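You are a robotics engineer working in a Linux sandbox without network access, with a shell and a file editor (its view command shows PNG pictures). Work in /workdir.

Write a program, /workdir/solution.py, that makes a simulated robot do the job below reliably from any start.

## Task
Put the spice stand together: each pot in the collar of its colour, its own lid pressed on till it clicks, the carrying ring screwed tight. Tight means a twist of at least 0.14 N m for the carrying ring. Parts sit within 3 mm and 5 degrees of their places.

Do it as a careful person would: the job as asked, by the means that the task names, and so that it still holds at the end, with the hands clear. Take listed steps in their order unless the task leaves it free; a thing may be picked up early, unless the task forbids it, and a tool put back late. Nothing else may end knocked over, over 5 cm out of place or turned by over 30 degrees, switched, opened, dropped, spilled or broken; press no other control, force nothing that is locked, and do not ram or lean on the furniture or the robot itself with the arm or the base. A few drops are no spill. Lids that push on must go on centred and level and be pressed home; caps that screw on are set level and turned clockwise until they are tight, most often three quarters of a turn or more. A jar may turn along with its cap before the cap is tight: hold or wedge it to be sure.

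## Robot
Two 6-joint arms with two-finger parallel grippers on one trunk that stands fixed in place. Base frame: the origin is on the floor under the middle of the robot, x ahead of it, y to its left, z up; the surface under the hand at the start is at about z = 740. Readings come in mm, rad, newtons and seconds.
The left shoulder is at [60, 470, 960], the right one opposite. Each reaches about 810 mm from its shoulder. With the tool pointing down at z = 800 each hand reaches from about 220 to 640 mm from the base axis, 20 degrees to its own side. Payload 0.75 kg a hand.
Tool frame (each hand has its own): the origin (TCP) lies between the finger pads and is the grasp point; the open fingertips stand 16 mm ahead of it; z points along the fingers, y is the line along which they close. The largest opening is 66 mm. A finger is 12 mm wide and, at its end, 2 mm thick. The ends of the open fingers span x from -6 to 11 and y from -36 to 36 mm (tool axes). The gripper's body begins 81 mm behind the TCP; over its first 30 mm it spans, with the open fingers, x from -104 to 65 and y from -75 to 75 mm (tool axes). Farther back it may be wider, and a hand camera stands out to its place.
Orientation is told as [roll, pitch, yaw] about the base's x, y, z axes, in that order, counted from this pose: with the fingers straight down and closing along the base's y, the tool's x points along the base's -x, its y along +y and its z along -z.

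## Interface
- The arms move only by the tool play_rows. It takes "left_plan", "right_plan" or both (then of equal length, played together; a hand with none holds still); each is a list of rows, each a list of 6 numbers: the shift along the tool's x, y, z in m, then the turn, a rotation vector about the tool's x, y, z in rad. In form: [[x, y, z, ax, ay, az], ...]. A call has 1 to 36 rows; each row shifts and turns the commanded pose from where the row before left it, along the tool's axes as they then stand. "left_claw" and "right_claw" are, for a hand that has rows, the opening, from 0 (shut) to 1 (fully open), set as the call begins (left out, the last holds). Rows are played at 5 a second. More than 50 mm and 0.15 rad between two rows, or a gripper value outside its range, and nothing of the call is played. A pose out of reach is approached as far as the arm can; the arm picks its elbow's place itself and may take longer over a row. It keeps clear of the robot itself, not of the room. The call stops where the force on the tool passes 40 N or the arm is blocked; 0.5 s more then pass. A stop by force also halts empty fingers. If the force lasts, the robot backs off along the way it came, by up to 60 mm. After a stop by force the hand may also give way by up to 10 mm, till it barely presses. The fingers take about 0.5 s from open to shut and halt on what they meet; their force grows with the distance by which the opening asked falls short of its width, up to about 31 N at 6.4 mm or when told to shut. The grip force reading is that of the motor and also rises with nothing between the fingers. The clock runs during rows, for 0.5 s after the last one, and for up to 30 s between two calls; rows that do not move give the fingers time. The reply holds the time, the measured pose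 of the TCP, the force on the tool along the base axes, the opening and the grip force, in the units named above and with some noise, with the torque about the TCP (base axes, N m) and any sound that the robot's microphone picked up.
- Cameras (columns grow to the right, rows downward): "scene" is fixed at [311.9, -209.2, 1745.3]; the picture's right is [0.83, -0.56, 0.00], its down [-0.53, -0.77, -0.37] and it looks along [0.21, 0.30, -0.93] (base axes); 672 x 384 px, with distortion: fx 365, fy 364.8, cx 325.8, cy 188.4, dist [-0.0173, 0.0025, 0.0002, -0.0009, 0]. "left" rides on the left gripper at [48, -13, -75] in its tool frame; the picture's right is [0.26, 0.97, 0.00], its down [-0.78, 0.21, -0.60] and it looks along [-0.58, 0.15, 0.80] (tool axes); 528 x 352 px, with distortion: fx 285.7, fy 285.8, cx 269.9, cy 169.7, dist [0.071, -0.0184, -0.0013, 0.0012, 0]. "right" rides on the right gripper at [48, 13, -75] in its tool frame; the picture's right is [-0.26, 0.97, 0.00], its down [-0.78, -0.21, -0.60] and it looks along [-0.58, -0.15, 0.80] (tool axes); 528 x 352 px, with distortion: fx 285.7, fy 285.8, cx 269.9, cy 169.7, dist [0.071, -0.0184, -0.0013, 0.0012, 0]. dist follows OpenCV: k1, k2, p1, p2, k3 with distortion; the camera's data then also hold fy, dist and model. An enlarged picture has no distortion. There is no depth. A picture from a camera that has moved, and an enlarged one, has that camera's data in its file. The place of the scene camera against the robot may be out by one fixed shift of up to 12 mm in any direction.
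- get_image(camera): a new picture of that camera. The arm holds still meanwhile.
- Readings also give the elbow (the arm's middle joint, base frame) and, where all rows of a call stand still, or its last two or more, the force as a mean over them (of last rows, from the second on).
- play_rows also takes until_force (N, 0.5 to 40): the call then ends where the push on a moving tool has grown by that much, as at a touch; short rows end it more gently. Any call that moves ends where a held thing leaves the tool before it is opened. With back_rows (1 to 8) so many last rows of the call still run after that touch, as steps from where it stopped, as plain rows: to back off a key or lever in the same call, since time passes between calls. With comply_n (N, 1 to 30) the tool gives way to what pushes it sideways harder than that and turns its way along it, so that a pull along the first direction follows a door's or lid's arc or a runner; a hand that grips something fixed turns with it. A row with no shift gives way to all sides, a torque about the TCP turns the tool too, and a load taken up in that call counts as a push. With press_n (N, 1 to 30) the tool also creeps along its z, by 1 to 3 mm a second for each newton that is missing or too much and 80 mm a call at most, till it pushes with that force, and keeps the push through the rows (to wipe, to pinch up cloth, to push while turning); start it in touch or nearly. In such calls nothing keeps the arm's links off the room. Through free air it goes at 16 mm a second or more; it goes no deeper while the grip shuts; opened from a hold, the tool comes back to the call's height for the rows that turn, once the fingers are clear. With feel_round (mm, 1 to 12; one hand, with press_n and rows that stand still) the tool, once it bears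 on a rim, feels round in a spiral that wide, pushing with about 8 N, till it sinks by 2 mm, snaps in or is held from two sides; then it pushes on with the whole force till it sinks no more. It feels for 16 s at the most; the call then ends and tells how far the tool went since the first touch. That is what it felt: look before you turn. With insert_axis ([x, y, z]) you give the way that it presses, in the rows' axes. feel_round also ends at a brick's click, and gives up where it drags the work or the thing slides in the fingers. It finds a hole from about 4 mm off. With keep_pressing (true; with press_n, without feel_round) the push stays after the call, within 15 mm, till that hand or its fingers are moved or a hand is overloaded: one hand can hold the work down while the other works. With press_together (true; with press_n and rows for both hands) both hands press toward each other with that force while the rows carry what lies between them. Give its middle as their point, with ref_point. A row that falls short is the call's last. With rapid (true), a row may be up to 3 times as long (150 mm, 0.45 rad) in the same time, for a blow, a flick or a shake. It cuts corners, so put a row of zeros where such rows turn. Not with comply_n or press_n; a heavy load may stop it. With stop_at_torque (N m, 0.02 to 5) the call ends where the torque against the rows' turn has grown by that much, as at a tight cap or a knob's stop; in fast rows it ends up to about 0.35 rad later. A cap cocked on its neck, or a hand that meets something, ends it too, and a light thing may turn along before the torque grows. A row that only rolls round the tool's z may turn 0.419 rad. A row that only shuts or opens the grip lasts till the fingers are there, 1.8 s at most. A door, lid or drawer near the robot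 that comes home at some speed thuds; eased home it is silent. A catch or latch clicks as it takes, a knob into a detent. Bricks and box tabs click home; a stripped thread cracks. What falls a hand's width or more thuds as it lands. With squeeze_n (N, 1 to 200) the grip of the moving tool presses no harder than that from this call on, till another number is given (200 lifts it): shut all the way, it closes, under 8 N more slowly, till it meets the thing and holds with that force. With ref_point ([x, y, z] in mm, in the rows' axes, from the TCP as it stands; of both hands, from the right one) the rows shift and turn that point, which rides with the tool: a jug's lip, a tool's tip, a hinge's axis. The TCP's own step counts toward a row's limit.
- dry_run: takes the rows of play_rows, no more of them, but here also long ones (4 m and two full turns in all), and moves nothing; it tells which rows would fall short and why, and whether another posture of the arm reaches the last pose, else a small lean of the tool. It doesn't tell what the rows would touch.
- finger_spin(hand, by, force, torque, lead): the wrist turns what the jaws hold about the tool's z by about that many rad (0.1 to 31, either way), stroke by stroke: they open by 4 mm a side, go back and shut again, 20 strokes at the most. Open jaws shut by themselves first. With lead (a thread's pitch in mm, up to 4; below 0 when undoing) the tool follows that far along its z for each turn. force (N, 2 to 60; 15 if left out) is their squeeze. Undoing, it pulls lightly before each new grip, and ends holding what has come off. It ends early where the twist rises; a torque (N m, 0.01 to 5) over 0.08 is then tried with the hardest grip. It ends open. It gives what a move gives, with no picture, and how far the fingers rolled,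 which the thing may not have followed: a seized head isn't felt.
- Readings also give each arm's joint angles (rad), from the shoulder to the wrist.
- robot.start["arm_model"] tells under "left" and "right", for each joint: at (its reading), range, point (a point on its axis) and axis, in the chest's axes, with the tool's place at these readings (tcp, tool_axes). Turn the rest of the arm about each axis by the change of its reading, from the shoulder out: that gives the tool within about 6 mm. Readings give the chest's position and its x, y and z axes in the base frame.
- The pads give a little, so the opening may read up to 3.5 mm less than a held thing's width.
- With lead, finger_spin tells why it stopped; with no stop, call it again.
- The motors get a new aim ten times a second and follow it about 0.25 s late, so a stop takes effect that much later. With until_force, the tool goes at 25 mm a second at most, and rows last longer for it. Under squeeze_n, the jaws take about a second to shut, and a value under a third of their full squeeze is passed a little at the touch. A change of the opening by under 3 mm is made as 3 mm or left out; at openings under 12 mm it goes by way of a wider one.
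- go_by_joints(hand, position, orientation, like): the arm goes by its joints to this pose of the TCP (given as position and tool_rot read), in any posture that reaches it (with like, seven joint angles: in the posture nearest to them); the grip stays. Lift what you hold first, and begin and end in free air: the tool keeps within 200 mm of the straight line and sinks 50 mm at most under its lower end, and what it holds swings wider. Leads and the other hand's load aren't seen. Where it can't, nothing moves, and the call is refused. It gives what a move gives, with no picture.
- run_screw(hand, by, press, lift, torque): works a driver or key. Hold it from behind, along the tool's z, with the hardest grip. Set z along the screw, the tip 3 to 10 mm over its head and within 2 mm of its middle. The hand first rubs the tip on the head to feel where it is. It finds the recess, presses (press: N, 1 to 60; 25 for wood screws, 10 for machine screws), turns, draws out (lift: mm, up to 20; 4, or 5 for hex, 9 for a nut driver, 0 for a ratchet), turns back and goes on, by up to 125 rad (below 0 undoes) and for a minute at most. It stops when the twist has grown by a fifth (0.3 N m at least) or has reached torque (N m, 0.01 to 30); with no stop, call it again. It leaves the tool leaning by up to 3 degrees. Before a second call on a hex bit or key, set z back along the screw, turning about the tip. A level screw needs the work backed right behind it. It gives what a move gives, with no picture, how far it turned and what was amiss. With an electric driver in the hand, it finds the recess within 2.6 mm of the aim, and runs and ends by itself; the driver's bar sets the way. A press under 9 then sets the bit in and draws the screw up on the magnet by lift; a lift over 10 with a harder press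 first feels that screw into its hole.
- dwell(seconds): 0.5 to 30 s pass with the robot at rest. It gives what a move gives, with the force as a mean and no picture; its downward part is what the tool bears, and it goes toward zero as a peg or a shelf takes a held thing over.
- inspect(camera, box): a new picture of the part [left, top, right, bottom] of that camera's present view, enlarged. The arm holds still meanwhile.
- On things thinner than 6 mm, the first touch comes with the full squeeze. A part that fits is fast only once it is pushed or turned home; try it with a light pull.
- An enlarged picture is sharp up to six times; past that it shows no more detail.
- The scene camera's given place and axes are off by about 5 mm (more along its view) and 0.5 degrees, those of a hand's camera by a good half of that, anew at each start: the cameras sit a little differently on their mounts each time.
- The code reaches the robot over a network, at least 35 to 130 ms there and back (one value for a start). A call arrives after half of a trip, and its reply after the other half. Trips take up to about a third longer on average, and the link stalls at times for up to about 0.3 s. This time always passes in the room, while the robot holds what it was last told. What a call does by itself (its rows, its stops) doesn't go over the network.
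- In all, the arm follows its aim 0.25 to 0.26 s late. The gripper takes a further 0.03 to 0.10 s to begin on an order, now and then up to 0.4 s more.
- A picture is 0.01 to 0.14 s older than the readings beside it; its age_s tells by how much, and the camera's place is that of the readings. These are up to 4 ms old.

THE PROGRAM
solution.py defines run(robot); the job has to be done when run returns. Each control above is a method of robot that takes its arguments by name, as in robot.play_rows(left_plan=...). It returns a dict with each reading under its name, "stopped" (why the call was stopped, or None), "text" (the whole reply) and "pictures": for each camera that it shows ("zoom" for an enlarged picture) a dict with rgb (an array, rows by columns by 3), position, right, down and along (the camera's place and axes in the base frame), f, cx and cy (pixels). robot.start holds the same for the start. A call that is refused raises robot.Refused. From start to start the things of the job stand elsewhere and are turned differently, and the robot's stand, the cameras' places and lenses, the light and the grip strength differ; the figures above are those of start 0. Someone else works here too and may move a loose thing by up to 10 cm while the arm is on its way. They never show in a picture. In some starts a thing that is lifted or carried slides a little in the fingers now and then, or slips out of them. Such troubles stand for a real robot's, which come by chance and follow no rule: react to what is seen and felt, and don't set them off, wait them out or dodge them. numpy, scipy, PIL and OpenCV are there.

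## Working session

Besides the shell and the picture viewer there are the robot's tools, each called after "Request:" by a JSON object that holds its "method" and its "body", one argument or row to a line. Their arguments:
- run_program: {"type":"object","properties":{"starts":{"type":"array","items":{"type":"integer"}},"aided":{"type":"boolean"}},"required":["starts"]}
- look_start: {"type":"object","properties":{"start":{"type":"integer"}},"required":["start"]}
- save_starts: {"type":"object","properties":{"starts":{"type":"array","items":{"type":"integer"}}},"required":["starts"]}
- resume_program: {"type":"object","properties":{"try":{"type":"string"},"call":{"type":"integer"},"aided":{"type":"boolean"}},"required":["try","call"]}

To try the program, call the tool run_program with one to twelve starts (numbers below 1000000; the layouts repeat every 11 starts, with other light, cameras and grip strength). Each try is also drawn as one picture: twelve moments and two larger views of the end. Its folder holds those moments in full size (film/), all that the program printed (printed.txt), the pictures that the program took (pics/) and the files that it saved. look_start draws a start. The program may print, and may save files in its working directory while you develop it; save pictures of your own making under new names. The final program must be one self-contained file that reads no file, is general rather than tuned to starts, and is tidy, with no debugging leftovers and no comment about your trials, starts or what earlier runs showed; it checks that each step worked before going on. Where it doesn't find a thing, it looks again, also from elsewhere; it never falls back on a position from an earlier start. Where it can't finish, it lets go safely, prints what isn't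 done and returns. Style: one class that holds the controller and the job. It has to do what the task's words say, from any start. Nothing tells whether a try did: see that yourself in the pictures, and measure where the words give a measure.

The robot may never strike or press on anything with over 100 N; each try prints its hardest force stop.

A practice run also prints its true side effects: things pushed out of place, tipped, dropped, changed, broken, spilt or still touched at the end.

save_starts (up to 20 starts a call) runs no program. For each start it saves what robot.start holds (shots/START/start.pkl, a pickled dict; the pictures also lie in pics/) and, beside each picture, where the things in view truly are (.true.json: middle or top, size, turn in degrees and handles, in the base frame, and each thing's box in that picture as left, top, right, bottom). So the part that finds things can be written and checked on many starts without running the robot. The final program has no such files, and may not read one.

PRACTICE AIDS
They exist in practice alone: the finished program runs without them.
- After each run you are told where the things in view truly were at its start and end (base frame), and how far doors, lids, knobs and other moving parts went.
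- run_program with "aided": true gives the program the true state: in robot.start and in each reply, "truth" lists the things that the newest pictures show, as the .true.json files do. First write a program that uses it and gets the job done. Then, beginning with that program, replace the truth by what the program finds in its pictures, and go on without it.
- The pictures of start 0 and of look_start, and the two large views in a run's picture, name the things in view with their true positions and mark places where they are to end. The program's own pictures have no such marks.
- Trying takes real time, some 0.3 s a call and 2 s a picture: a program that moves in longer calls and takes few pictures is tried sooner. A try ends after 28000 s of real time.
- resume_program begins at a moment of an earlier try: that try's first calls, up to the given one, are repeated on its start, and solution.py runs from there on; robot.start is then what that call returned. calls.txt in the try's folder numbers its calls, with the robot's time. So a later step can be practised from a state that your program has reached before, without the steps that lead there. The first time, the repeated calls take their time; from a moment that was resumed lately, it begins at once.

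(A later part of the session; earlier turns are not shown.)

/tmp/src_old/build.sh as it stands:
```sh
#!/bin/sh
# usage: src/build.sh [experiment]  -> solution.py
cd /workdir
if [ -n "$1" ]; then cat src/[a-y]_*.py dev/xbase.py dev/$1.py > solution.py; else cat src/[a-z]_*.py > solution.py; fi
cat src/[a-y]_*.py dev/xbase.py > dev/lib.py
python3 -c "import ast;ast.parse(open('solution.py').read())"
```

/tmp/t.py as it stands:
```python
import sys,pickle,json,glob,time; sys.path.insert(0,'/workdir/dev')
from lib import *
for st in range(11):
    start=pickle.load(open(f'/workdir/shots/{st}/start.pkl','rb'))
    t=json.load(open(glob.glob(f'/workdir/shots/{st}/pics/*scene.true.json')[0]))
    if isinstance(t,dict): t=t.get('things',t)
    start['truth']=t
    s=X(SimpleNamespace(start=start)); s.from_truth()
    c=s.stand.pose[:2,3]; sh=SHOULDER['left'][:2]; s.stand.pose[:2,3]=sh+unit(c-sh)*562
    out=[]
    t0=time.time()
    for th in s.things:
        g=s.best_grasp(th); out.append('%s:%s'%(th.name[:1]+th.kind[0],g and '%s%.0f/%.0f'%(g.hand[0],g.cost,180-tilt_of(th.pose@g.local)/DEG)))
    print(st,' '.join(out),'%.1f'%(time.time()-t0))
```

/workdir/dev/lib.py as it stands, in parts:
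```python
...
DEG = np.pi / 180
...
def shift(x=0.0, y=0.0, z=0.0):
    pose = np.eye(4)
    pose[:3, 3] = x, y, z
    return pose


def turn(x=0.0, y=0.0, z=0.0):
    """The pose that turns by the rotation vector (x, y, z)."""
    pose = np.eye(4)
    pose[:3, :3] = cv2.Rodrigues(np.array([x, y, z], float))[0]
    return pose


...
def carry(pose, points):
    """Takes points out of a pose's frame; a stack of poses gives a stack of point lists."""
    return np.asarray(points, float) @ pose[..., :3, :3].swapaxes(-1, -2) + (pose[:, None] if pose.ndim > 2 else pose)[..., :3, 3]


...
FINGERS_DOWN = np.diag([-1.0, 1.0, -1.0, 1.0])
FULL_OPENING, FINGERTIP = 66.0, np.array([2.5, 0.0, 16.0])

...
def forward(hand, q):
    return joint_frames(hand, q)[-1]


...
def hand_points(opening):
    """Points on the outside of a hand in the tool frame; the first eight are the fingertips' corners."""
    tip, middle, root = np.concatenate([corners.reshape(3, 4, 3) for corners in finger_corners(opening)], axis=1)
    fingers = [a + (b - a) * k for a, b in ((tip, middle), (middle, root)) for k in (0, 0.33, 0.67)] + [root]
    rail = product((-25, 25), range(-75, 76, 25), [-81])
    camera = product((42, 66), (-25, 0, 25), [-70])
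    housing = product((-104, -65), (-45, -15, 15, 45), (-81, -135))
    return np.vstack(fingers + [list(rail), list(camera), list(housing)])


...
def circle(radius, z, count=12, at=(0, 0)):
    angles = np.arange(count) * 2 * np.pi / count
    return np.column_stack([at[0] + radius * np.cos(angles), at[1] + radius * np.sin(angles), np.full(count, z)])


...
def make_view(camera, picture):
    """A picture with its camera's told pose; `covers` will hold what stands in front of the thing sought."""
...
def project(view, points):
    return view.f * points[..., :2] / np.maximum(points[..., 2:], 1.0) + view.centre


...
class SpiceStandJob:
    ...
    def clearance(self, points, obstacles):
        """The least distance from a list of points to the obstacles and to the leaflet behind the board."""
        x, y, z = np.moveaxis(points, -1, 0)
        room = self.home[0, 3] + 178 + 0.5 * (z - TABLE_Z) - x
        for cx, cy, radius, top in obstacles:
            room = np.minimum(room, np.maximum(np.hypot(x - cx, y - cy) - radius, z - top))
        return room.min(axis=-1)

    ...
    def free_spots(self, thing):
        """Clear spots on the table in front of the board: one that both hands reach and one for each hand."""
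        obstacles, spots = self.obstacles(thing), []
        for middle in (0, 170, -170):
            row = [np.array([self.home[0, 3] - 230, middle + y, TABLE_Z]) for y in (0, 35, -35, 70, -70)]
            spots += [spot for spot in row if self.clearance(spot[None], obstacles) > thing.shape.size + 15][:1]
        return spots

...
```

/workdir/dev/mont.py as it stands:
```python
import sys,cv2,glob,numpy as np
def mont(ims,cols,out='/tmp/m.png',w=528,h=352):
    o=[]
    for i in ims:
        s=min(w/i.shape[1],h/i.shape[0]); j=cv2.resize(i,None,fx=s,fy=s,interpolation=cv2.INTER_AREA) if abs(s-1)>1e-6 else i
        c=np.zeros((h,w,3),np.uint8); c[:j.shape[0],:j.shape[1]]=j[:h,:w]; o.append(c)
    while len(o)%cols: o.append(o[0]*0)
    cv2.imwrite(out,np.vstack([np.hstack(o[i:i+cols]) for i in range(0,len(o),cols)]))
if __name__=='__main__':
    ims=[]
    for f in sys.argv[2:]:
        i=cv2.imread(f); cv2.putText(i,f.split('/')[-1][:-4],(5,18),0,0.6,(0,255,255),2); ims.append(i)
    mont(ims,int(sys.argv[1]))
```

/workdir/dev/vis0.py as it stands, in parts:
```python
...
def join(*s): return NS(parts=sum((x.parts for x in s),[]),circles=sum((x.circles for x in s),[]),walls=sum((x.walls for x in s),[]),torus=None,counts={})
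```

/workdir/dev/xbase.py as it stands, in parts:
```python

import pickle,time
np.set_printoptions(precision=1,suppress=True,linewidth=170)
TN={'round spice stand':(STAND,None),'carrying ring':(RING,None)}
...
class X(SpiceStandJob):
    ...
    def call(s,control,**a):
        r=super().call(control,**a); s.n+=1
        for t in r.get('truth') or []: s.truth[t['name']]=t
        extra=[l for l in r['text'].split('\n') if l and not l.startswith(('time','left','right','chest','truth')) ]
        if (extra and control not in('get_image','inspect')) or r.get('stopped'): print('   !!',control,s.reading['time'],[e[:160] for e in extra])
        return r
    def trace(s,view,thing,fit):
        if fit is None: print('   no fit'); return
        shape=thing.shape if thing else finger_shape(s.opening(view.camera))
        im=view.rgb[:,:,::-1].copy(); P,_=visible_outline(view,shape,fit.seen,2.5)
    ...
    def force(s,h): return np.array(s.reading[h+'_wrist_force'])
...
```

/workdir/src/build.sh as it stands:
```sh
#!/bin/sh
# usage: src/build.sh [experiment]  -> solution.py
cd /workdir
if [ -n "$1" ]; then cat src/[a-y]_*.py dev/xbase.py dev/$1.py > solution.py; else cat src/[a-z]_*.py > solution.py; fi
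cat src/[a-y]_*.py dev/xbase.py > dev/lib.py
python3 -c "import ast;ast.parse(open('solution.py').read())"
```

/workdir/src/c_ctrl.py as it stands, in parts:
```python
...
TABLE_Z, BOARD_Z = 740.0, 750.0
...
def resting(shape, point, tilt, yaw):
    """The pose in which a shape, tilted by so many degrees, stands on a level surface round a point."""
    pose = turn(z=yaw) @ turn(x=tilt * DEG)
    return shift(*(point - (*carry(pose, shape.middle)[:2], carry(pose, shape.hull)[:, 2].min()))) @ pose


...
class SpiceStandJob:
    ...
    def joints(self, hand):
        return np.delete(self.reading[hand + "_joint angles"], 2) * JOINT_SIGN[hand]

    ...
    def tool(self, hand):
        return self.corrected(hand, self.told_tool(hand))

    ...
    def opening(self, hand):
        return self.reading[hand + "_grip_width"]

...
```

Request:
{"method": "run_program", "body": {
  "starts": [10],
  "aided": true
}}

```text
start 10: the program ran to its end; ended at 116 s after 100 calls; force stops 0; side effects: none; picture: runs/021_start10/film.png
truly, at the start (base frame, mm): round spice stand middle [539.0, 115.0, 766.0], turned -94.0 degrees; red spice pot middle [685.0, 129.0, 769.0], turned -101.0 degrees; green spice pot middle [639.0, 295.0, 769.0], turned 63.0 degrees; blue spice pot middle [594.0, -108.0, 769.0], turned -92.0 degrees; white spice pot middle [540.0, 461.0, 769.0], turned 80.0 degrees; red pot lid middle [422.0, 401.0, 764.0], turned 105.0 degrees; green pot lid middle [486.0, -50.0, 764.0], turned -23.0 degrees; blue pot lid middle [472.0, 294.0, 764.0], turned -25.0 degrees; white pot lid middle [443.0, -219.0, 764.0], turned -134.0 degrees; carrying ring middle [654.0, -149.0, 759.0], turned -24.0 degrees; grey felt board middle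 [549.0, 139.0, 750.0], turned -92.0 degrees
truly, at the end (base frame, mm): round spice stand middle [511.0, 134.0, 766.0], turned -93.0 degrees; red spice pot middle [685.0, 129.0, 769.0], turned -101.0 degrees; green spice pot middle [639.0, 295.0, 769.0], turned 63.0 degrees; blue spice pot middle [594.0, -108.0, 769.0], turned -92.0 degrees; white spice pot middle [540.0, 461.0, 769.0], turned 80.0 degrees; red pot lid middle [422.0, 401.0, 764.0], turned 105.0 degrees; green pot lid middle [486.0, -50.0, 764.0], turned -23.0 degrees; blue pot lid middle [472.0, 294.0, 764.0], turned -25.0 degrees; white pot lid middle [443.0, -219.0, 764.0], turned -134.0 degrees; carrying ring middle [373.0, -32.0, 753.0], turned 52.0 degrees; grey felt board middle [549.0, 139.0, 750.0], turned -92.0 degrees
   t0 fingers 0.97 [  0.4  -3.3 -11.3] [ 0. -0.  0.]
   t1 stand 0.71 [ 1.6 -2.3 -2.4] [-0.9  0.5 -1.1]
      surprise 1.3 [0.  0.1 0. ] [-0.   0.  -0.3]
   t2 stand 0.70 [-0.3  0.  -0.1] [0.1 0.1 0. ]
      surprise 0.3 [-0. -0.  0.] [-0.  0.  0.]
   t3 stand 0.73 [ 0.1  0.6 -0.8] [-0.1  0.3  0.1]
      surprise 1.2 [ 0. -0.  0.] [-0.   0.   0.2]
cal right True [ 0.  -0.1  0.2  0.3 -0.9 -0.9] [-1.4 -2.3 -0.2] [-0.6  3.  11.1]
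   t4 fingers 0.95 [-3.7 -1.2 -4.9] [ 0. -0.  0.]
   t5 stand 0.67 [-2.4  2.8 -2.8] [1.  1.6 0.5]
      surprise 1.2 [ 0.1 -0.1  0. ] [0. 0. 0.]
   t6 stand 0.68 [ 0.3 -0.   0.3] [ 0.   0.3 -0.1]
      surprise 0.9 [0. 0. 0.] [ 0.  0. -0.]
   t7 stand 0.69 [-0.4  0.1 -0.3] [-0.   0.  -0.1]
      surprise 0.6 [-0.  0.  0.] [ 0. -0. -0.]
cal left True [-0.2 -0.4  0.6  0.5 -1.7  0. ] [-2.5  1.1 -0.4] [3.7 0.9 4.9]
   t8 stand 0.66 [ 0.3 -0.2  0.1] [ 0.2 -0.1  0.1]
      surprise 0.4 [ 0.3 -0.2  0.1] [ 0. -0.  0.]
   t9 stand 0.70 [-0.3  1.7 -0.6] [-0.   0.6  0.1]
      surprise 1.9 [-0.1  0.1  0.1] [-0.   0.1  0.1]
gripped stand left w 5.3 32.8 miss [-0.7 -0.6  2.4] [ 0.1  0.1 -0.2] F [ 0.   0.1 -1.2] call 42
drag 2.4010013027358457 5.3
   t10 stand 0.72 [-0.5 -0.3  0.5] [-0.4 -0.3  0.8]
      surprise 0.9 [-0.6 -0.3  0.4] [-0.  -0.   0.8]
   hand [-27.6  20.4  -0.6] stand [-28.3  20.1   0.4] 50.8
   t11 ring 0.77 [ 2.1  0.4 -1.7] [ 2.9  5.1 -0.3]
      surprise 0.4 [ 2.1  0.4 -1.7] [ 2.9  5.1 -0.3]
   t12 ring 0.74 [-0.6  0.9  1.5] [ 0.2  1.2 -0.1]
      surprise 1.2 [-0.9 -0.1  0.9] [-0.   1.1 -0.2]
gripped ring right w 8.1 33.0 miss [-1.4 -1.8 -2.1] [-0.1  0.4 -0.2] F [ 1.7  1.3 -0.2] call 67
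   t13 ring 0.67 [-2.  -1.2 58.4] [-0.5 -0.4  0.2]
LEG right 8.1 tilt 50 -> False [309.   0. 740.] 0 10.4 78.9
   t14 ring 0.73 [-346.1  151.8   87.2] [-88.7 -33.2  69.2]
   t15 ring 0.29 [ 12.2 -16.2 -19.9] [-0.3 -4.2 -1.4]
put False [304.5  13.5 807.3] 5.532831711824174 (array([373., -32., 753.]), 52.0, 90)
   t16 ring 0.28 [16.7 14.3 21.5] [ -2.2 -10.7   9.7]
pick failed []
```

```bash
cd /workdir/runs/021_start10 && sed -n 68,100p calls.txt | tr '\n' ';'; python3 ../../dev/mont.py 2 t012.jpg t013.jpg t014.jpg t015.jpg; ls film; python3 - <<'E'
import sys,pickle; sys.path.insert(0,'/workdir/dev')
from lib import *
L=pickle.load(open('log.pkl','rb'))
for l in L[12:16]: print(l['view']['told'][:3,3],l['cam'][:3,3],l['truth']['carrying ring'],(l['cam']@l['seen'])[:3,3])
E
```

```text
68 78.9 s play_rows;69 79.0 s inspect;70 80.4 s go_by_joints;71 81.4 s play_rows;72 84.2 s go_by_joints;73 85.2 s play_rows;74 86.2 s go_by_joints;75 87.2 s play_rows;76 88.4 s play_rows;77 88.5 s inspect;78 89.4 s play_rows;79 90.8 s play_rows;80 92.1 s play_rows;81 93.5 s play_rows;82 94.9 s play_rows;83 96.3 s play_rows;84 97.1 s play_rows;85 99.1 s play_rows;86 100.7 s play_rows;87 102.3 s play_rows;88 103.3 s play_rows;89 103.4 s inspect;90 103.7 s get_image;91 105.0 s go_by_joints;92 106.0 s play_rows;93 108.4 s go_by_joints;94 109.4 s play_rows;95 110.4 s go_by_joints;96 111.4 s play_rows;97 112.4 s play_rows;98 114.4 s go_by_joints;99 115.4 s play_rows;100 115.5 s inspect;00_0s.png
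01_11s.png
02_21s.png
03_32s.png
04_44s.png
05_55s.png
06_66s.png
07_77s.png
08_89s.png
09_101s.png
10_109s.png
11_116s.png
[ 584.8 -250.2  799.8] [ 592.  -245.1  802.1] {'name': 'carrying ring', 'centre': [654.0, -149.0, 759.0], 'size': [41.0, 26.0, 99.0], 'yaw': -24.0, 'tilt': 95, 'foot_top_z': [739.0, 778.0]} [ 676.1 -103.4  763.3]
[ 604.1 -212.5  836.4] [ 611.5 -207.3  838.6] {'name': 'carrying ring', 'centre': [652.0, -150.0, 817.0], 'size': [41.0, 26.0, 99.0], 'yaw': -24.0, 'tilt': 95, 'foot_top_z': [797.0, 836.0]} [ 673.7 -105.5  820.7]
[277.8  -1.3 926.6] [276.4   0.8 914. ] {'name': 'carrying ring', 'centre': [311.0, 2.0, 848.0], 'size': [41.0, 26.0, 99.0], 'yaw': 56.0, 'tilt': 7, 'foot_top_z': [798.0, 899.0]} [303.6   7.2 797. ]
[233.4   9.8 980.3] [233.2  12.6 967.9] {'name': 'carrying ring', 'centre': [373.0, -32.0, 753.0], 'size': [41.0, 26.0, 99.0], 'yaw': 52.0, 'tilt': 90, 'foot_top_z': [740.0, 767.0]} [320.3  -2.9 787.4]
```

View /tmp/m.png

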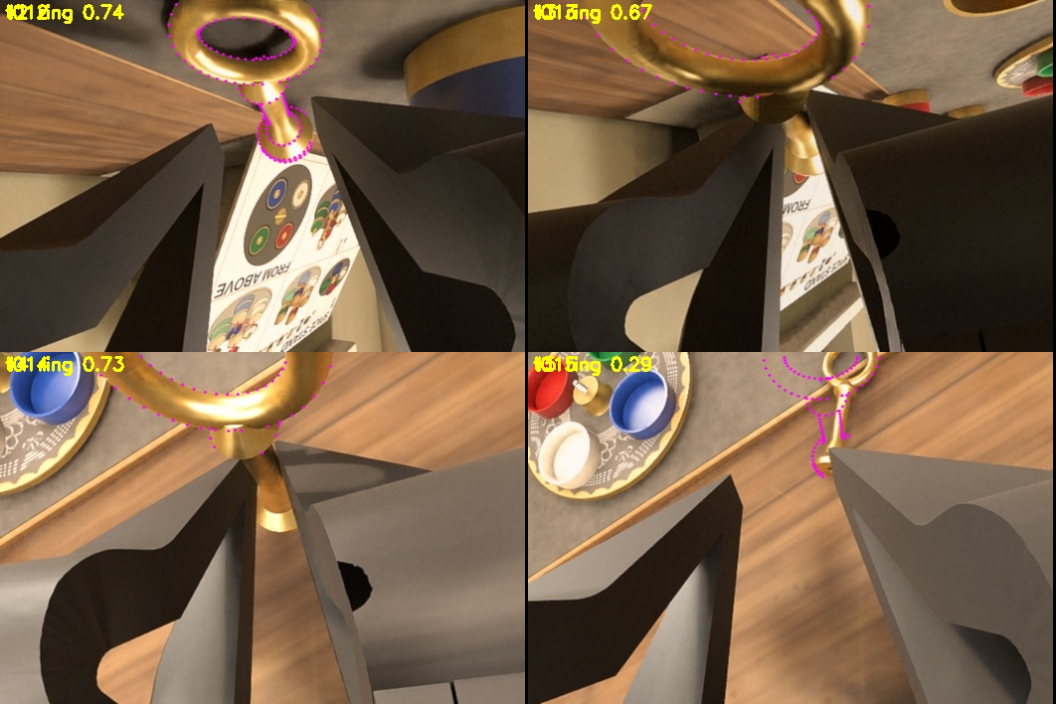

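```bash
cd /workdir && python3 - <<'E'
p='dev/xbase.py'; s=open(p).read()
s=s.replace("        r=super().call(control,**a); s.n+=1\n","""        r=super().call(control,**a); s.n+=1
        if control not in('inspect','get_image'):
            h=a.get('hand') or ('left' if 'left_plan' in a else 'right'); fr=sys._getframe(1); st=[]
            while fr and fr.f_code.co_name!='run': st.append(fr.f_code.co_name); fr=fr.f_back
            with np.printoptions(precision=3): s.jl.write('%d %.1f %s %s aim %s q %s'%(s.n,s.reading['time'],h[0],'<'.join(x for x in st if x not in('play','drive','follow'))[:40],s.aim[h],s.joints(h)))
            s.jl.write(' p %s F %s M %s w %.1f\\n'%(s.tool(h)[:3,3],s.force(h),np.array(s.reading[h+'_moment'])*100,s.opening(h))); s.jl.flush()
""")
s=s.replace("s.n=0","s.n=0; s.jl=open('joints.txt','w')").replace("import pickle,time","import pickle,time,sys").replace("linewidth=170","linewidth=250")
open(p,'w').write(s)
E
src/build.sh x4
```

```text
(no output)
```

Request:
{"method": "run_program", "body": {
  "starts": [10],
  "aided": true
}}

```text
start 10: the program ran to its end; ended at 98 s after 87 calls; force stops 0; side effects: none; picture: runs/022_start10/film.png
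truly, at the start (base frame, mm): round spice stand middle [539.0, 115.0, 766.0], turned -94.0 degrees; red spice pot middle [685.0, 129.0, 769.0], turned -101.0 degrees; green spice pot middle [639.0, 295.0, 769.0], turned 63.0 degrees; blue spice pot middle [594.0, -108.0, 769.0], turned -92.0 degrees; white spice pot middle [540.0, 461.0, 769.0], turned 80.0 degrees; red pot lid middle [422.0, 401.0, 764.0], turned 105.0 degrees; green pot lid middle [486.0, -50.0, 764.0], turned -23.0 degrees; blue pot lid middle [472.0, 294.0, 764.0], turned -25.0 degrees; white pot lid middle [443.0, -219.0, 764.0], turned -134.0 degrees; carrying ring middle [654.0, -149.0, 759.0], turned -24.0 degrees; grey felt board middle [549.0, 139.0, 750.0], turned -92.0 degrees
truly, at the end (base frame, mm): round spice stand middle [512.0, 132.0, 766.0], turned -92.0 degrees; red spice pot middle [685.0, 129.0, 769.0], turned -101.0 degrees; green spice pot middle [639.0, 295.0, 769.0], turned 63.0 degrees; blue spice pot middle [594.0, -108.0, 769.0], turned -92.0 degrees; white spice pot middle [540.0, 461.0, 769.0], turned 80.0 degrees; red pot lid middle [422.0, 401.0, 764.0], turned 105.0 degrees; green pot lid middle [486.0, -50.0, 764.0], turned -23.0 degrees; blue pot lid middle [472.0, 294.0, 764.0], turned -25.0 degrees; white pot lid middle [443.0, -219.0, 764.0], turned -134.0 degrees; carrying ring middle [387.0, -18.0, 757.0], turned 67.0 degrees; grey felt board middle [549.0, 139.0, 750.0], turned -92.0 degrees
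   t0 fingers 0.97 [  0.4  -3.3 -11.3] [ 0. -0.  0.]
   t1 stand 0.71 [ 1.7 -2.4 -2.5] [-0.9  0.4 -1.1]
      surprise 1.3 [0.  0.1 0. ] [-0.   0.  -0.3]
   t2 stand 0.71 [-0.4  0.2  0. ] [0.1 0.1 0. ]
      surprise 0.4 [-0. -0.  0.] [-0.  0.  0.]
   t3 stand 0.73 [ 0.   0.8 -0.6] [-0.1  0.3  0.2]
      surprise 1.3 [ 0. -0.  0.] [-0.   0.   0.2]
cal right True [ 0.  -0.1  0.2  0.4 -0.9 -0.9] [-1.4 -2.3 -0.2] [-0.6  2.9 11.2]
   t4 fingers 0.95 [-3.7 -1.2 -4.9] [ 0. -0. -0.]
   t5 stand 0.68 [-2.2  2.8 -2.8] [1.1 1.6 0.5]
      surprise 1.3 [ 0.1 -0.1  0. ] [0. 0. 0.]
   t6 stand 0.68 [0.  0.1 0.2] [-0.1  0.3 -0.1]
      surprise 0.6 [0. 0. 0.] [ 0.  0. -0.]
   t7 stand 0.70 [-0.3 -0.3 -0.4] [-0.1  0.  -0.1]
      surprise 0.7 [-0.  0.  0.] [ 0.  0. -0.]
cal left True [-0.2 -0.5  0.7  0.3 -1.8  0.1] [-2.   1.4 -0.4] [3.6 0.8 4.9]
   t8 stand 0.66 [0.4 0.3 0.2] [ 0.1 -0.   0. ]
      surprise 0.3 [0.4 0.3 0.2] [ 0. -0. -0.]
   t9 stand 0.70 [-0.3  1.4 -0.5] [-0.1  0.7  0. ]
      surprise 1.9 [-0.   0.1  0.1] [-0.   0.1  0.1]
gripped stand left w 5.3 32.4 miss [ 0.2 -0.8  0.6] [ 0.  -0.1 -0.1] F [-0.8  3.2  6.5] call 35
drag 2.397930030924998 5.3
   t10 stand 0.71 [ 0.1 -0.9  0.3] [-0.4 -0.2  2. ]
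      surprise 0.9 [ 0.  -0.8  0.2] [-0.1 -0.   2. ]
   hand [-27.1  18.5  -1.1] stand [-27.   17.7   0.2] 42.4
   t11 ring 0.78 [ 2.2  0.4 -2.1] [ 3.1  5.  -0.2]
      surprise 0.4 [ 2.2  0.4 -2.1] [ 3.1  5.  -0.2]
   t12 ring 0.76 [-0.5  1.1  2. ] [ 0.1  1.2 -0.2]
      surprise 1.5 [-1.  -0.1  1.2] [-0.1  1.2 -0.2]
gripped ring right w 8.1 32.8 miss [-0.4 -0.2 -0.8] [-0.2  0.3  0.2] F [-9.4 -3.4  2.9] call 54
   t13 ring 0.66 [-3.2  1.4 52.4] [-1.5  0.4 -0.6]
LEG right 8.1 tilt 49 -> False [309.   0. 740.] 0 10.3 64.3
   t14 ring 0.72 [-349.   152.3   85.9] [-95.2 -34.2  68.7]
   t15 ring 0.26 [ 31.7  -3.4 -27.6] [-0.2 -0.2  1.6]
put False [306.3   3.7 793.9] 1.4787793334710982e-06 (array([387., -18., 757.]), 67.0, 85)
   t16 ring 0.28 [23.2 10.9 -2. ] [-2.7 -4.2  9.4]
pick failed []
```

```bash
cd /workdir/runs/022_start10 && awk '$1>=66 && $1<=88' joints.txt | cut -c1-230
```

```text
66 76.0 r glide<settle<put_down aim [ 1.371  0.919  1.202 -0.845  1.261 -1.046] q [ 1.367  0.86   1.164 -0.782  1.337 -1.138] p [296.7   7.2 832.9] F [0.6 4.  5.7] M [16. 95. -2.] w 8.1
67 76.8 r glide<settle<put_down aim [ 1.371  0.919  1.202 -0.845  1.261 -1.046] q [ 1.367  0.86   1.166 -0.782  1.337 -1.136] p [296.7   7.2 832.9] F [1.1 4.1 5.5] M [ 22. 102.  -3.] w 8.1
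68 77.6 r glide<settle<put_down aim [ 1.371  0.919  1.202 -0.845  1.261 -1.046] q [ 1.367  0.86   1.166 -0.782  1.337 -1.136] p [296.7   7.2 833. ] F [-0.1  2.5  5.7] M [ 23. 104.  -2.] w 8.1
69 78.4 r glide<settle<put_down aim [ 1.371  0.919  1.202 -0.845  1.261 -1.046] q [ 1.367  0.859  1.166 -0.784  1.337 -1.136] p [296.7   7.2 833. ] F [1.2 2.  6.2] M [ 22. 108.  -8.] w 8.1
70 79.2 r glide<settle<put_down aim [ 1.371  0.919  1.202 -0.845  1.261 -1.046] q [ 1.367  0.859  1.166 -0.784  1.337 -1.136] p [296.7   7.2 833. ] F [0.4 2.8 6. ] M [ 26. 109.  -5.] w 8.1
71 80.0 r glide<settle<put_down aim [ 1.371  0.919  1.202 -0.845  1.261 -1.046] q [ 1.367  0.859  1.166 -0.784  1.337 -1.136] p [296.7   7.2 833. ] F [1.  2.  6.1] M [ 23. 107.  -2.] w 8.1
72 80.8 r glide<put_down aim [ 1.371  0.94   1.197 -0.849  1.25  -1.033] q [ 1.367  0.859  1.166 -0.784  1.337 -1.134] p [296.7   7.2 833. ] F [1.  2.5 6.6] M [ 24. 104.  -7.] w 8.1
73 83.2 r wait<let_go<put_down aim [ 1.367  0.859  1.166 -0.784  1.337 -1.134] q [ 1.367  0.859  1.166 -0.782  1.335 -1.136] p [296.7   7.2 833.1] F [-0.3  1.3  1.2] M [12. 36. 13.] w 26.0
74 84.8 r glide<let_go<put_down aim [ 1.398  0.777  1.136 -0.755  1.389 -1.153] q [ 1.398  0.813  1.159 -0.764  1.379 -1.134] p [279.6  12.9 858.8] F [ 0.3 -0.1 -3.2] M [16. -4. 15.] w 26.0
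75 85.8 r glide<let_go<put_down aim [ 1.416  0.756  1.101 -0.744  1.449 -1.191] q [ 1.417  0.785  1.134 -0.757  1.433 -1.168] p [270.   15.  880.5] F [ 0.7  0.9 -4. ] M [12.  0. 14.] w 26.0
78 87.6 r jump<<genexpr><travel<park<grip<grip<pic aim [ 1.416  0.756  1.101 -0.744  1.449 -1.191] q [ 1.417  0.663  1.178 -0.744  1.52  -1.175] p [266.1  -6.  933.5] F [ 1.6 10.9 -1.2] M [17. -7. 14.] w 26.0
79 88.6 r wait<jump<<genexpr><travel<park<grip<gri aim [ 1.416  0.61   1.184 -0.746  1.525 -1.175] q [ 1.417  0.661  1.18  -0.742  1.522 -1.175] p [266.   -7.  933.5] F [ 1.1 10.  -1.7] M [17. -2. 10.] w 26.0
80 91.0 r jump<<genexpr><travel<park<grip<grip<pic aim [ 1.416  0.61   1.184 -0.746  1.525 -1.175] q [ 0.009 -0.36   2.114 -0.002  1.389  0.017] p [ 304.7 -469.5 1005.6] F [5.8 1.3 1.1] M [-8.  3.  4.] w 26.0
81 92.0 r wait<jump<<genexpr><travel<park<grip<gri aim [ 0.003 -0.388  2.118  0.004  1.384  0.02 ] q [ 0.007 -0.361  2.114  0.     1.389  0.017] p [ 304.4 -469.6 1005.4] F [6.3 0.2 1.7] M [-6.  6.  1.] w 26.0
82 93.0 r jump<<genexpr><travel<park<grip<grip<pic aim [ 0.003 -0.388  2.118  0.004  1.384  0.02 ] q [ 0.009 -0.225  2.056 -0.002  1.306  0.019] p [ 341.9 -469.   987. ] F [-4.2 -1.1 -1.4] M [ 4. 22.  2.] w 26.0
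83 94.0 r wait<jump<<genexpr><travel<park<grip<gri aim [ 0.009 -0.219  2.04  -0.001  1.304  0.02 ] q [ 0.009 -0.22   2.053 -0.002  1.304  0.019] p [ 343.2 -469.1  986.6] F [-4.9  0.2 -1.4] M [-2.  6.  0.] w 26.0
84 94.9 l wait<grip<grip<pick aim [ 0.004 -0.256  2.059 -0.008  1.321 -0.003] q [ 0.005 -0.237  2.061 -0.007  1.325 -0.005] p [335.8 471.  987.6] F [3.1 0.8 0.7] M [-5. 12. -2.] w 66.0
85 96.9 l jump<travel<face<grip<grip<pick aim [ 0.004 -0.256  2.059 -0.008  1.321 -0.003] q [-1.077  0.361  1.489 -0.012  1.143  0.003] p [283.5  45.3 939.4] F [-4.1  6.9 -0.6] M [ 5. 10. -2.] w 66.0
86 97.9 l wait<jump<travel<face<grip<grip<pick aim [-1.081  0.358  1.474 -0.013  1.138  0.004] q [-1.079  0.363  1.487 -0.01   1.14   0.003] p [283.3  44.6 939.6] F [-3.5  7.1 -0.4] M [10. 12. -1.] w 66.0
```

```bash
cd /workdir/runs/022_start10 && awk '$1>=57 && $1<=66' joints.txt | cut -c1-230; ls film
```

```text
57 65.8 r jump<<genexpr><travel<put_down aim [ 0.364  0.94   0.973  0.923  0.687 -1.396] q [ 0.363  0.867  1.03   0.922  0.764 -1.396] p [ 639.2 -135.3  887.4] F [12.   3.6 -3.8] M [ -6. -12. -13.] w 8.1
58 66.8 r wait<jump<<genexpr><travel<put_down aim [ 0.364  0.807  1.034  0.932  0.77  -1.4  ] q [ 0.363  0.866  1.033  0.922  0.766 -1.396] p [ 638.4 -135.4  887. ] F [11.4  4.4 -4.5] M [ -8. -12. -15.] w 8.1
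59 69.5 r jump<<genexpr><travel<put_down aim [ 0.364  0.807  1.034  0.932  0.77  -1.4  ] q [ 1.363  0.66   1.229 -0.771  1.459 -1.162] p [294.7 -17.9 923.1] F [-1.6 -7.  -1.5] M [16.  9.  9.] w 8.1
60 70.5 r wait<jump<<genexpr><travel<put_down aim [ 1.367  0.65   1.215 -0.785  1.469 -1.168] q [ 1.363  0.66   1.229 -0.775  1.461 -1.164] p [294.8 -17.7 923.6] F [-0.9 -8.  -0.9] M [18.  9.  8.] w 8.1
61 71.5 r jump<<genexpr><travel<put_down aim [ 1.367  0.65   1.215 -0.785  1.469 -1.168] q [ 1.365  0.838  1.148 -0.78   1.393 -1.169] p [297.9   3.  850.9] F [-1.2 -9.4  0.4] M [-16.  -5. -13.] w 8.1
62 72.5 r wait<jump<<genexpr><travel<put_down aim [ 1.367  0.827  1.143 -0.785  1.383 -1.174] q [ 1.365  0.84   1.148 -0.78   1.382 -1.169] p [297.8   4.9 849.9] F [-0.7  0.7  1. ] M [-17. -10. -13.] w 8.1
63 73.6 r glide<put_down aim [ 1.367  0.909  1.147 -0.799  1.322 -1.105] q [ 1.365  0.859  1.159 -0.778  1.354 -1.141] p [296.7   5.2 834.9] F [0.7 1.2 1.2] M [-15.   0. -12.] w 8.1
65 75.2 r glide<settle<put_down aim [ 1.371  0.919  1.202 -0.845  1.261 -1.046] q [ 1.365  0.86   1.164 -0.782  1.337 -1.138] p [296.7   7.  833. ] F [0.9 3.5 5.3] M [12. 82. -2.] w 8.1
66 76.0 r glide<settle<put_down aim [ 1.371  0.919  1.202 -0.845  1.261 -1.046] q [ 1.367  0.86   1.164 -0.782  1.337 -1.138] p [296.7   7.2 832.9] F [0.6 4.  5.7] M [16. 95. -2.] w 8.1
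00_0s.png
01_11s.png
02_16s.png
03_27s.png
04_38s.png
05_51s.png
06_58s.png
07_69s.png
08_81s.png
09_86s.png
10_92s.png
11_98s.png
```

View /workdir/runs/021_start10/film/08_89s.png

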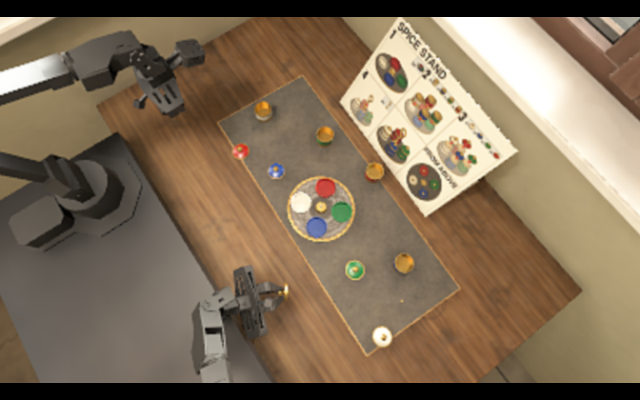

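```bash
cd /workdir && python3 - <<'E'
import sys,pickle; sys.path.insert(0,'dev')
from lib import *
ims=[]
for st in (0,3,5,7,13,18):
    s=pickle.load(open(f'shots/{st}/start.pkl','rb')); p=s['pictures']['scene']; v=make_view('scene',p); print(st,np.array(p['position']),p['f'],s.get('chest position'))
    im=v.rgb[:,:,::-1].copy()
    for x,z,c in ((200,830,(0,0,255)),(240,740,(0,255,0))):
        for u in project(v,carry(inv(v.told),[(x,y,z) for y in range(-600,601,40)])): cv2.circle(im,(int(u[0]),int(u[1])),1,c,-1)
    ims.append(im)
cv2.imwrite('/tmp/m.png',np.vstack([np.hstack(ims[i:i+2]) for i in (0,2,4)]))
E
```

```text
0 [ 311.9 -209.2 1745.3] 365.0 [0.1, -0.0, 960.0]
3 [ 301.3  301.9 1792.9] 464.3 [-0.0, 0.0, 960.0]
5 [  45.  -564.1 1937.5] 519.0 [-0.1, 0.1, 960.0]
7 [ 292.1  -84.5 1766.4] 435.6 [0.0, 0.2, 960.1]
13 [ 299.7  144.4 1756.7] 519.0 [-0.0, -0.0, 960.1]
18 [ 296.2 -276.5 1733.1] 398.2 [0.0, -0.0, 959.9]
```

View /tmp/m.png

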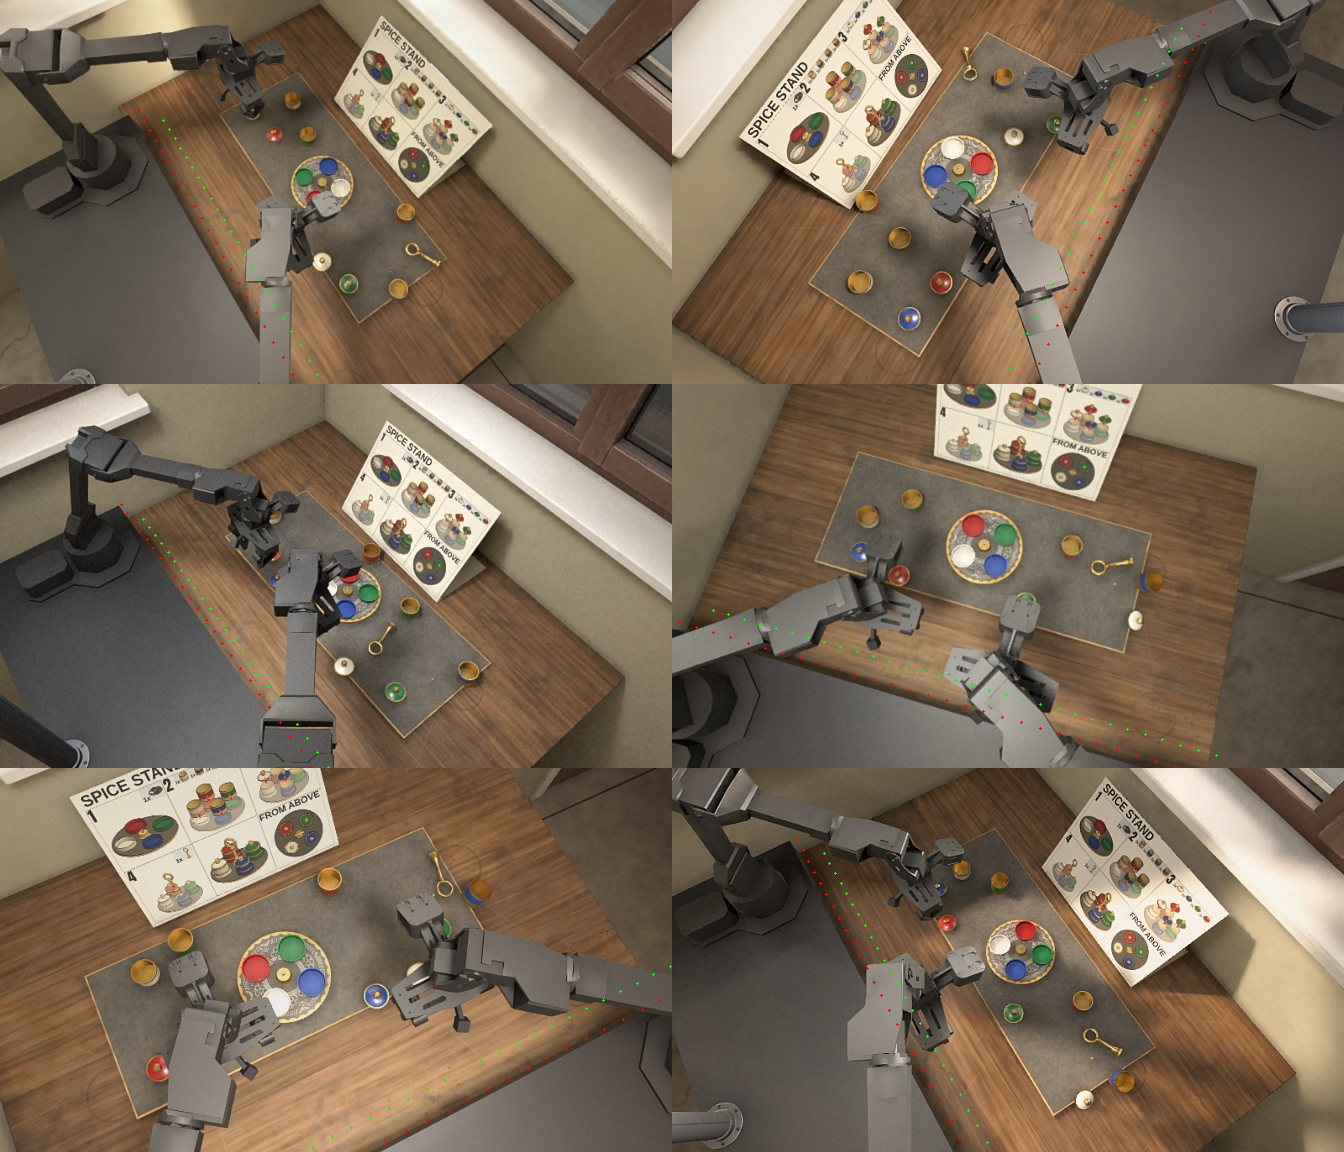

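```bash
cd /workdir && python3 - <<'E'
p='src/a_geom.py'; s=open(p).read()
s=s.replace("""    return np.vstack(fingers + [list(rail), list(camera), list(housing)])""","""    wrist = product((-40, 40), (-45, 45), (-135, -175, -215))
    return np.vstack(fingers + [list(rail), list(camera), list(housing), list(wrist)])""")
s=s.replace("FULL_OPENING, FINGERTIP =","PLATE_FRONT, PLATE_TOP = 175.0, 835.0\nFULL_OPENING, FINGERTIP =")
open(p,'w').write(s)
p='src/d_plan.py'; s=open(p).read()
s=s.replace('''to the obstacles and to the leaflet behind the board."""''','''to the obstacles, the leaflet and the robot's base plate."""''')
s=s.replace("room = self.home[0, 3] + 178 + 0.5 * (z - TABLE_Z) - x\n","room = np.minimum(self.home[0, 3] + 178 + 0.5 * (z - TABLE_Z) - x, np.maximum(x - PLATE_FRONT, z - PLATE_TOP))\n")
s=s.replace("""[np.array([self.home[0, 3] - 230, middle + y, TABLE_Z]) for y in (0, 35, -35, 70, -70)]
            spots += [spot for spot in row if self.clearance(spot[None], obstacles) > thing.shape.size + 15][:1]""","""[np.array([self.home[0, 3] - 188, middle + y, TABLE_Z]) for y in (0, 35, -35, 70, -70)]
            spots += [spot for spot in row
                      if self.clearance(spot[None] - (thing.shape.size, 0, 0), obstacles) > thing.shape.size + 15][:1]""")
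s=s.replace('"""Clear spots on the table in front of the board: one that both hands reach and one for each hand."""','"""Clear spots on the table just in front of the board: one in the middle and one to each side."""')
s=s.replace("for middle in (0, 170, -170):","for middle in (0, 110, -140):")
open(p,'w').write(s)
p='src/c_ctrl.py'; s=open(p).read()
s=s.replace('''stands on a level surface round a point."""
    pose = turn(z=yaw) @ turn(x=tilt * DEG)
    return shift(*(point - (*carry(pose, shape.middle)[:2], carry(pose, shape.hull)[:, 2].min()))) @ pose''','''rests on a level surface on the near side of a point."""
    pose = turn(z=yaw) @ turn(x=tilt * DEG)
    corners = carry(pose, shape.hull)
    return shift(*(point - (corners[:, 0].max(), carry(pose, shape.middle)[1], corners[:, 2].min()))) @ pose''')
open(p,'w').write(s)
p='dev/xbase.py'; s=open(p).read()
s=s.replace("if l and not l.startswith(('time','left','right','chest','truth'))","if l and not l.startswith(('time','left_','right_','chest','truth'))")
open(p,'w').write(s)
E
src/build.sh x4; python3 - <<'E'
import sys; sys.path.insert(0,'/workdir/dev')
from lib import *
T=forward('right',np.array([1.367,0.859,1.166,-0.784,1.337,-1.136])); P=carry(T,hand_points(8.)); r=np.maximum(P[:,0]-175,P[:,2]-835); i=r.argsort()[:4]; print(r[i],P[i],hand_points(8.)[i])
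E
python3 /tmp/t.py | cut -c1-30
```

```text
[-14.3  -3.9   6.5  12.5] [[160.7  12.1 820.4]
 [171.1  40.2 820.8]
 [181.5  68.3 821.3]
 [186.9   2.  847.5]] [[-104.   45.  -81.]
 [-104.   15.  -81.]
 [-104.  -15.  -81.]
 [ -65.   45.  -81.]]
0 ss:l2/0 rr:r34/25 rp:r9/40 r
1 ss:l2/0 rr:r17/51 rp:r14/40 
2 ss:l2/0 rr:r22/51 rp:r22/50 
3 ss:l2/0 rr:r35/25 rp:l6/30 r
4 ss:l2/0 rr:r29/5 rp:l2/5 rl:
5 ss:l2/0 rr:r19/50 rp:l14/45 
6 ss:l2/0 rr:r29/6 rp:r10/20 r
7 ss:l2/0 rr:r18/51 rp:r9/10 r
8 ss:l2/0 rr:r30/10 rp:r12/25 
9 ss:l2/0 rr:r17/50 rp:r12/30 
10 ss:l2/0 rr:r17/50 rp:l7/35 
```

Request:
{"method": "run_program", "body": {
  "starts": [10],
  "aided": true
}}

```text
start 10: the program crashed; ended at 74 s after 65 calls; force stops 0; side effects: sp handle is still touched; picture: runs/023_start10/film.png
truly, at the start (base frame, mm): round spice stand middle [539.0, 115.0, 766.0], turned -94.0 degrees; red spice pot middle [685.0, 129.0, 769.0], turned -101.0 degrees; green spice pot middle [639.0, 295.0, 769.0], turned 63.0 degrees; blue spice pot middle [594.0, -108.0, 769.0], turned -92.0 degrees; white spice pot middle [540.0, 461.0, 769.0], turned 80.0 degrees; red pot lid middle [422.0, 401.0, 764.0], turned 105.0 degrees; green pot lid middle [486.0, -50.0, 764.0], turned -23.0 degrees; blue pot lid middle [472.0, 294.0, 764.0], turned -25.0 degrees; white pot lid middle [443.0, -219.0, 764.0], turned -134.0 degrees; carrying ring middle [654.0, -149.0, 759.0], turned -24.0 degrees; grey felt board middle [549.0, 139.0, 750.0], turned -92.0 degrees
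truly, at the end (base frame, mm): round spice stand middle [511.0, 133.0, 766.0], turned -91.0 degrees; red spice pot middle [685.0, 129.0, 769.0], turned -101.0 degrees; green spice pot middle [639.0, 295.0, 769.0], turned 63.0 degrees; blue spice pot middle [594.0, -108.0, 769.0], turned -92.0 degrees; white spice pot middle [540.0, 461.0, 769.0], turned 80.0 degrees; red pot lid middle [422.0, 401.0, 764.0], turned 105.0 degrees; green pot lid middle [486.0, -50.0, 764.0], turned -23.0 degrees; blue pot lid middle [472.0, 294.0, 764.0], turned -25.0 degrees; white pot lid middle [443.0, -219.0, 764.0], turned -134.0 degrees; carrying ring middle [645.0, -146.0, 844.0], turned -23.0 degrees; grey felt board middle [549.0, 139.0, 750.0], turned -92.0 degrees; leaflet middle [837.0, 158.0, 873.0], turned -93.0 degrees
lay_rows 62.9 ["right joints allow a turn about the tool's z of: [4.712, -1.222]"]
   t12 ring 0.76 [-0.4  0.8  1.3] [ 0.3  0.9 -0.1]
      surprise 1.0 [-0.7 -0.1  0.8] [ 0.   0.9 -0.1]
   !! play_rows 65.4 ["right joints allow a turn about the tool's z of: [4.712, -1.396]"]
   !! play_rows 67.0 ["right joints allow a turn about the tool's z of: [4.538, -1.396]"]
   !! play_rows 68.0 ["right joints allow a turn about the tool's z of: [4.538, -1.396]"]
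   !! play_rows 69.8 ["right joints allow a turn about the tool's z of: [4.538, -1.396]"]
gripped ring right w 8.1 33.0 miss [ 0.   1.4 -0. ] [-0.1  0.4  0.2] F [-2.2 -2.1  3. ] call 60
   !! play_rows 71.8 ["right joints allow a turn about the tool's z of: [4.363, -1.571]"]
   t13 ring 0.68 [-2.5  0.7 55.1] [-0.5  0.9 -0.4]
LEG right 8.1 tilt 49 -> False [331.5   0.  740. ] 0 10.6 71.8
   !! play_rows 74.2 ["right joints allow a turn about the tool's z of: [4.363, -1.571]"]
Traceback (most recent call last):
  File "solution.py", line 1153, in run
    print('put',s.put_down(h,pl.pose),th.pose[:3,3],tilt_of(th.pose)/DEG,s.tr(th))
                ~~~~~~~~~~^^^^^^^^^^^
  File "solution.py", line 1059, in put_down
    if not (self.travel(hand, shift(z=LIFT) @ pose @ inv(hold.pose)) and self.holding(hand)):
            ~~~~~~~~~~~^^^^^^^^^^^^^^^^^^^^^^^^^^^^^^^^^^^^^^^^^^^^^
  File "solution.py", line 971, in travel
    return all(self.jump(hand, q) for q in (raised(start, rise), raised(goal, rise), goal))
  File "solution.py", line 971, in <genexpr>
    return all(self.jump(hand, q) for q in (raised(start, rise), raised(goal, rise), goal))
               ~~~~~~~~~^^^^^^^^^
  File "solution.py", line 715, in jump
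    reply = self.call("go_by_joints", hand=hand, position=pose[:3, 3].tolist(), orientation=rpy_of(pose),
  File "solution.py", line 1087, in call
    r=super().call(control,**a); s.n+=1
  File "solution.py", line 649, in call
    reply = getattr(self.robot, control)(**arguments)
Refused: it found no way there; nothing moved
```

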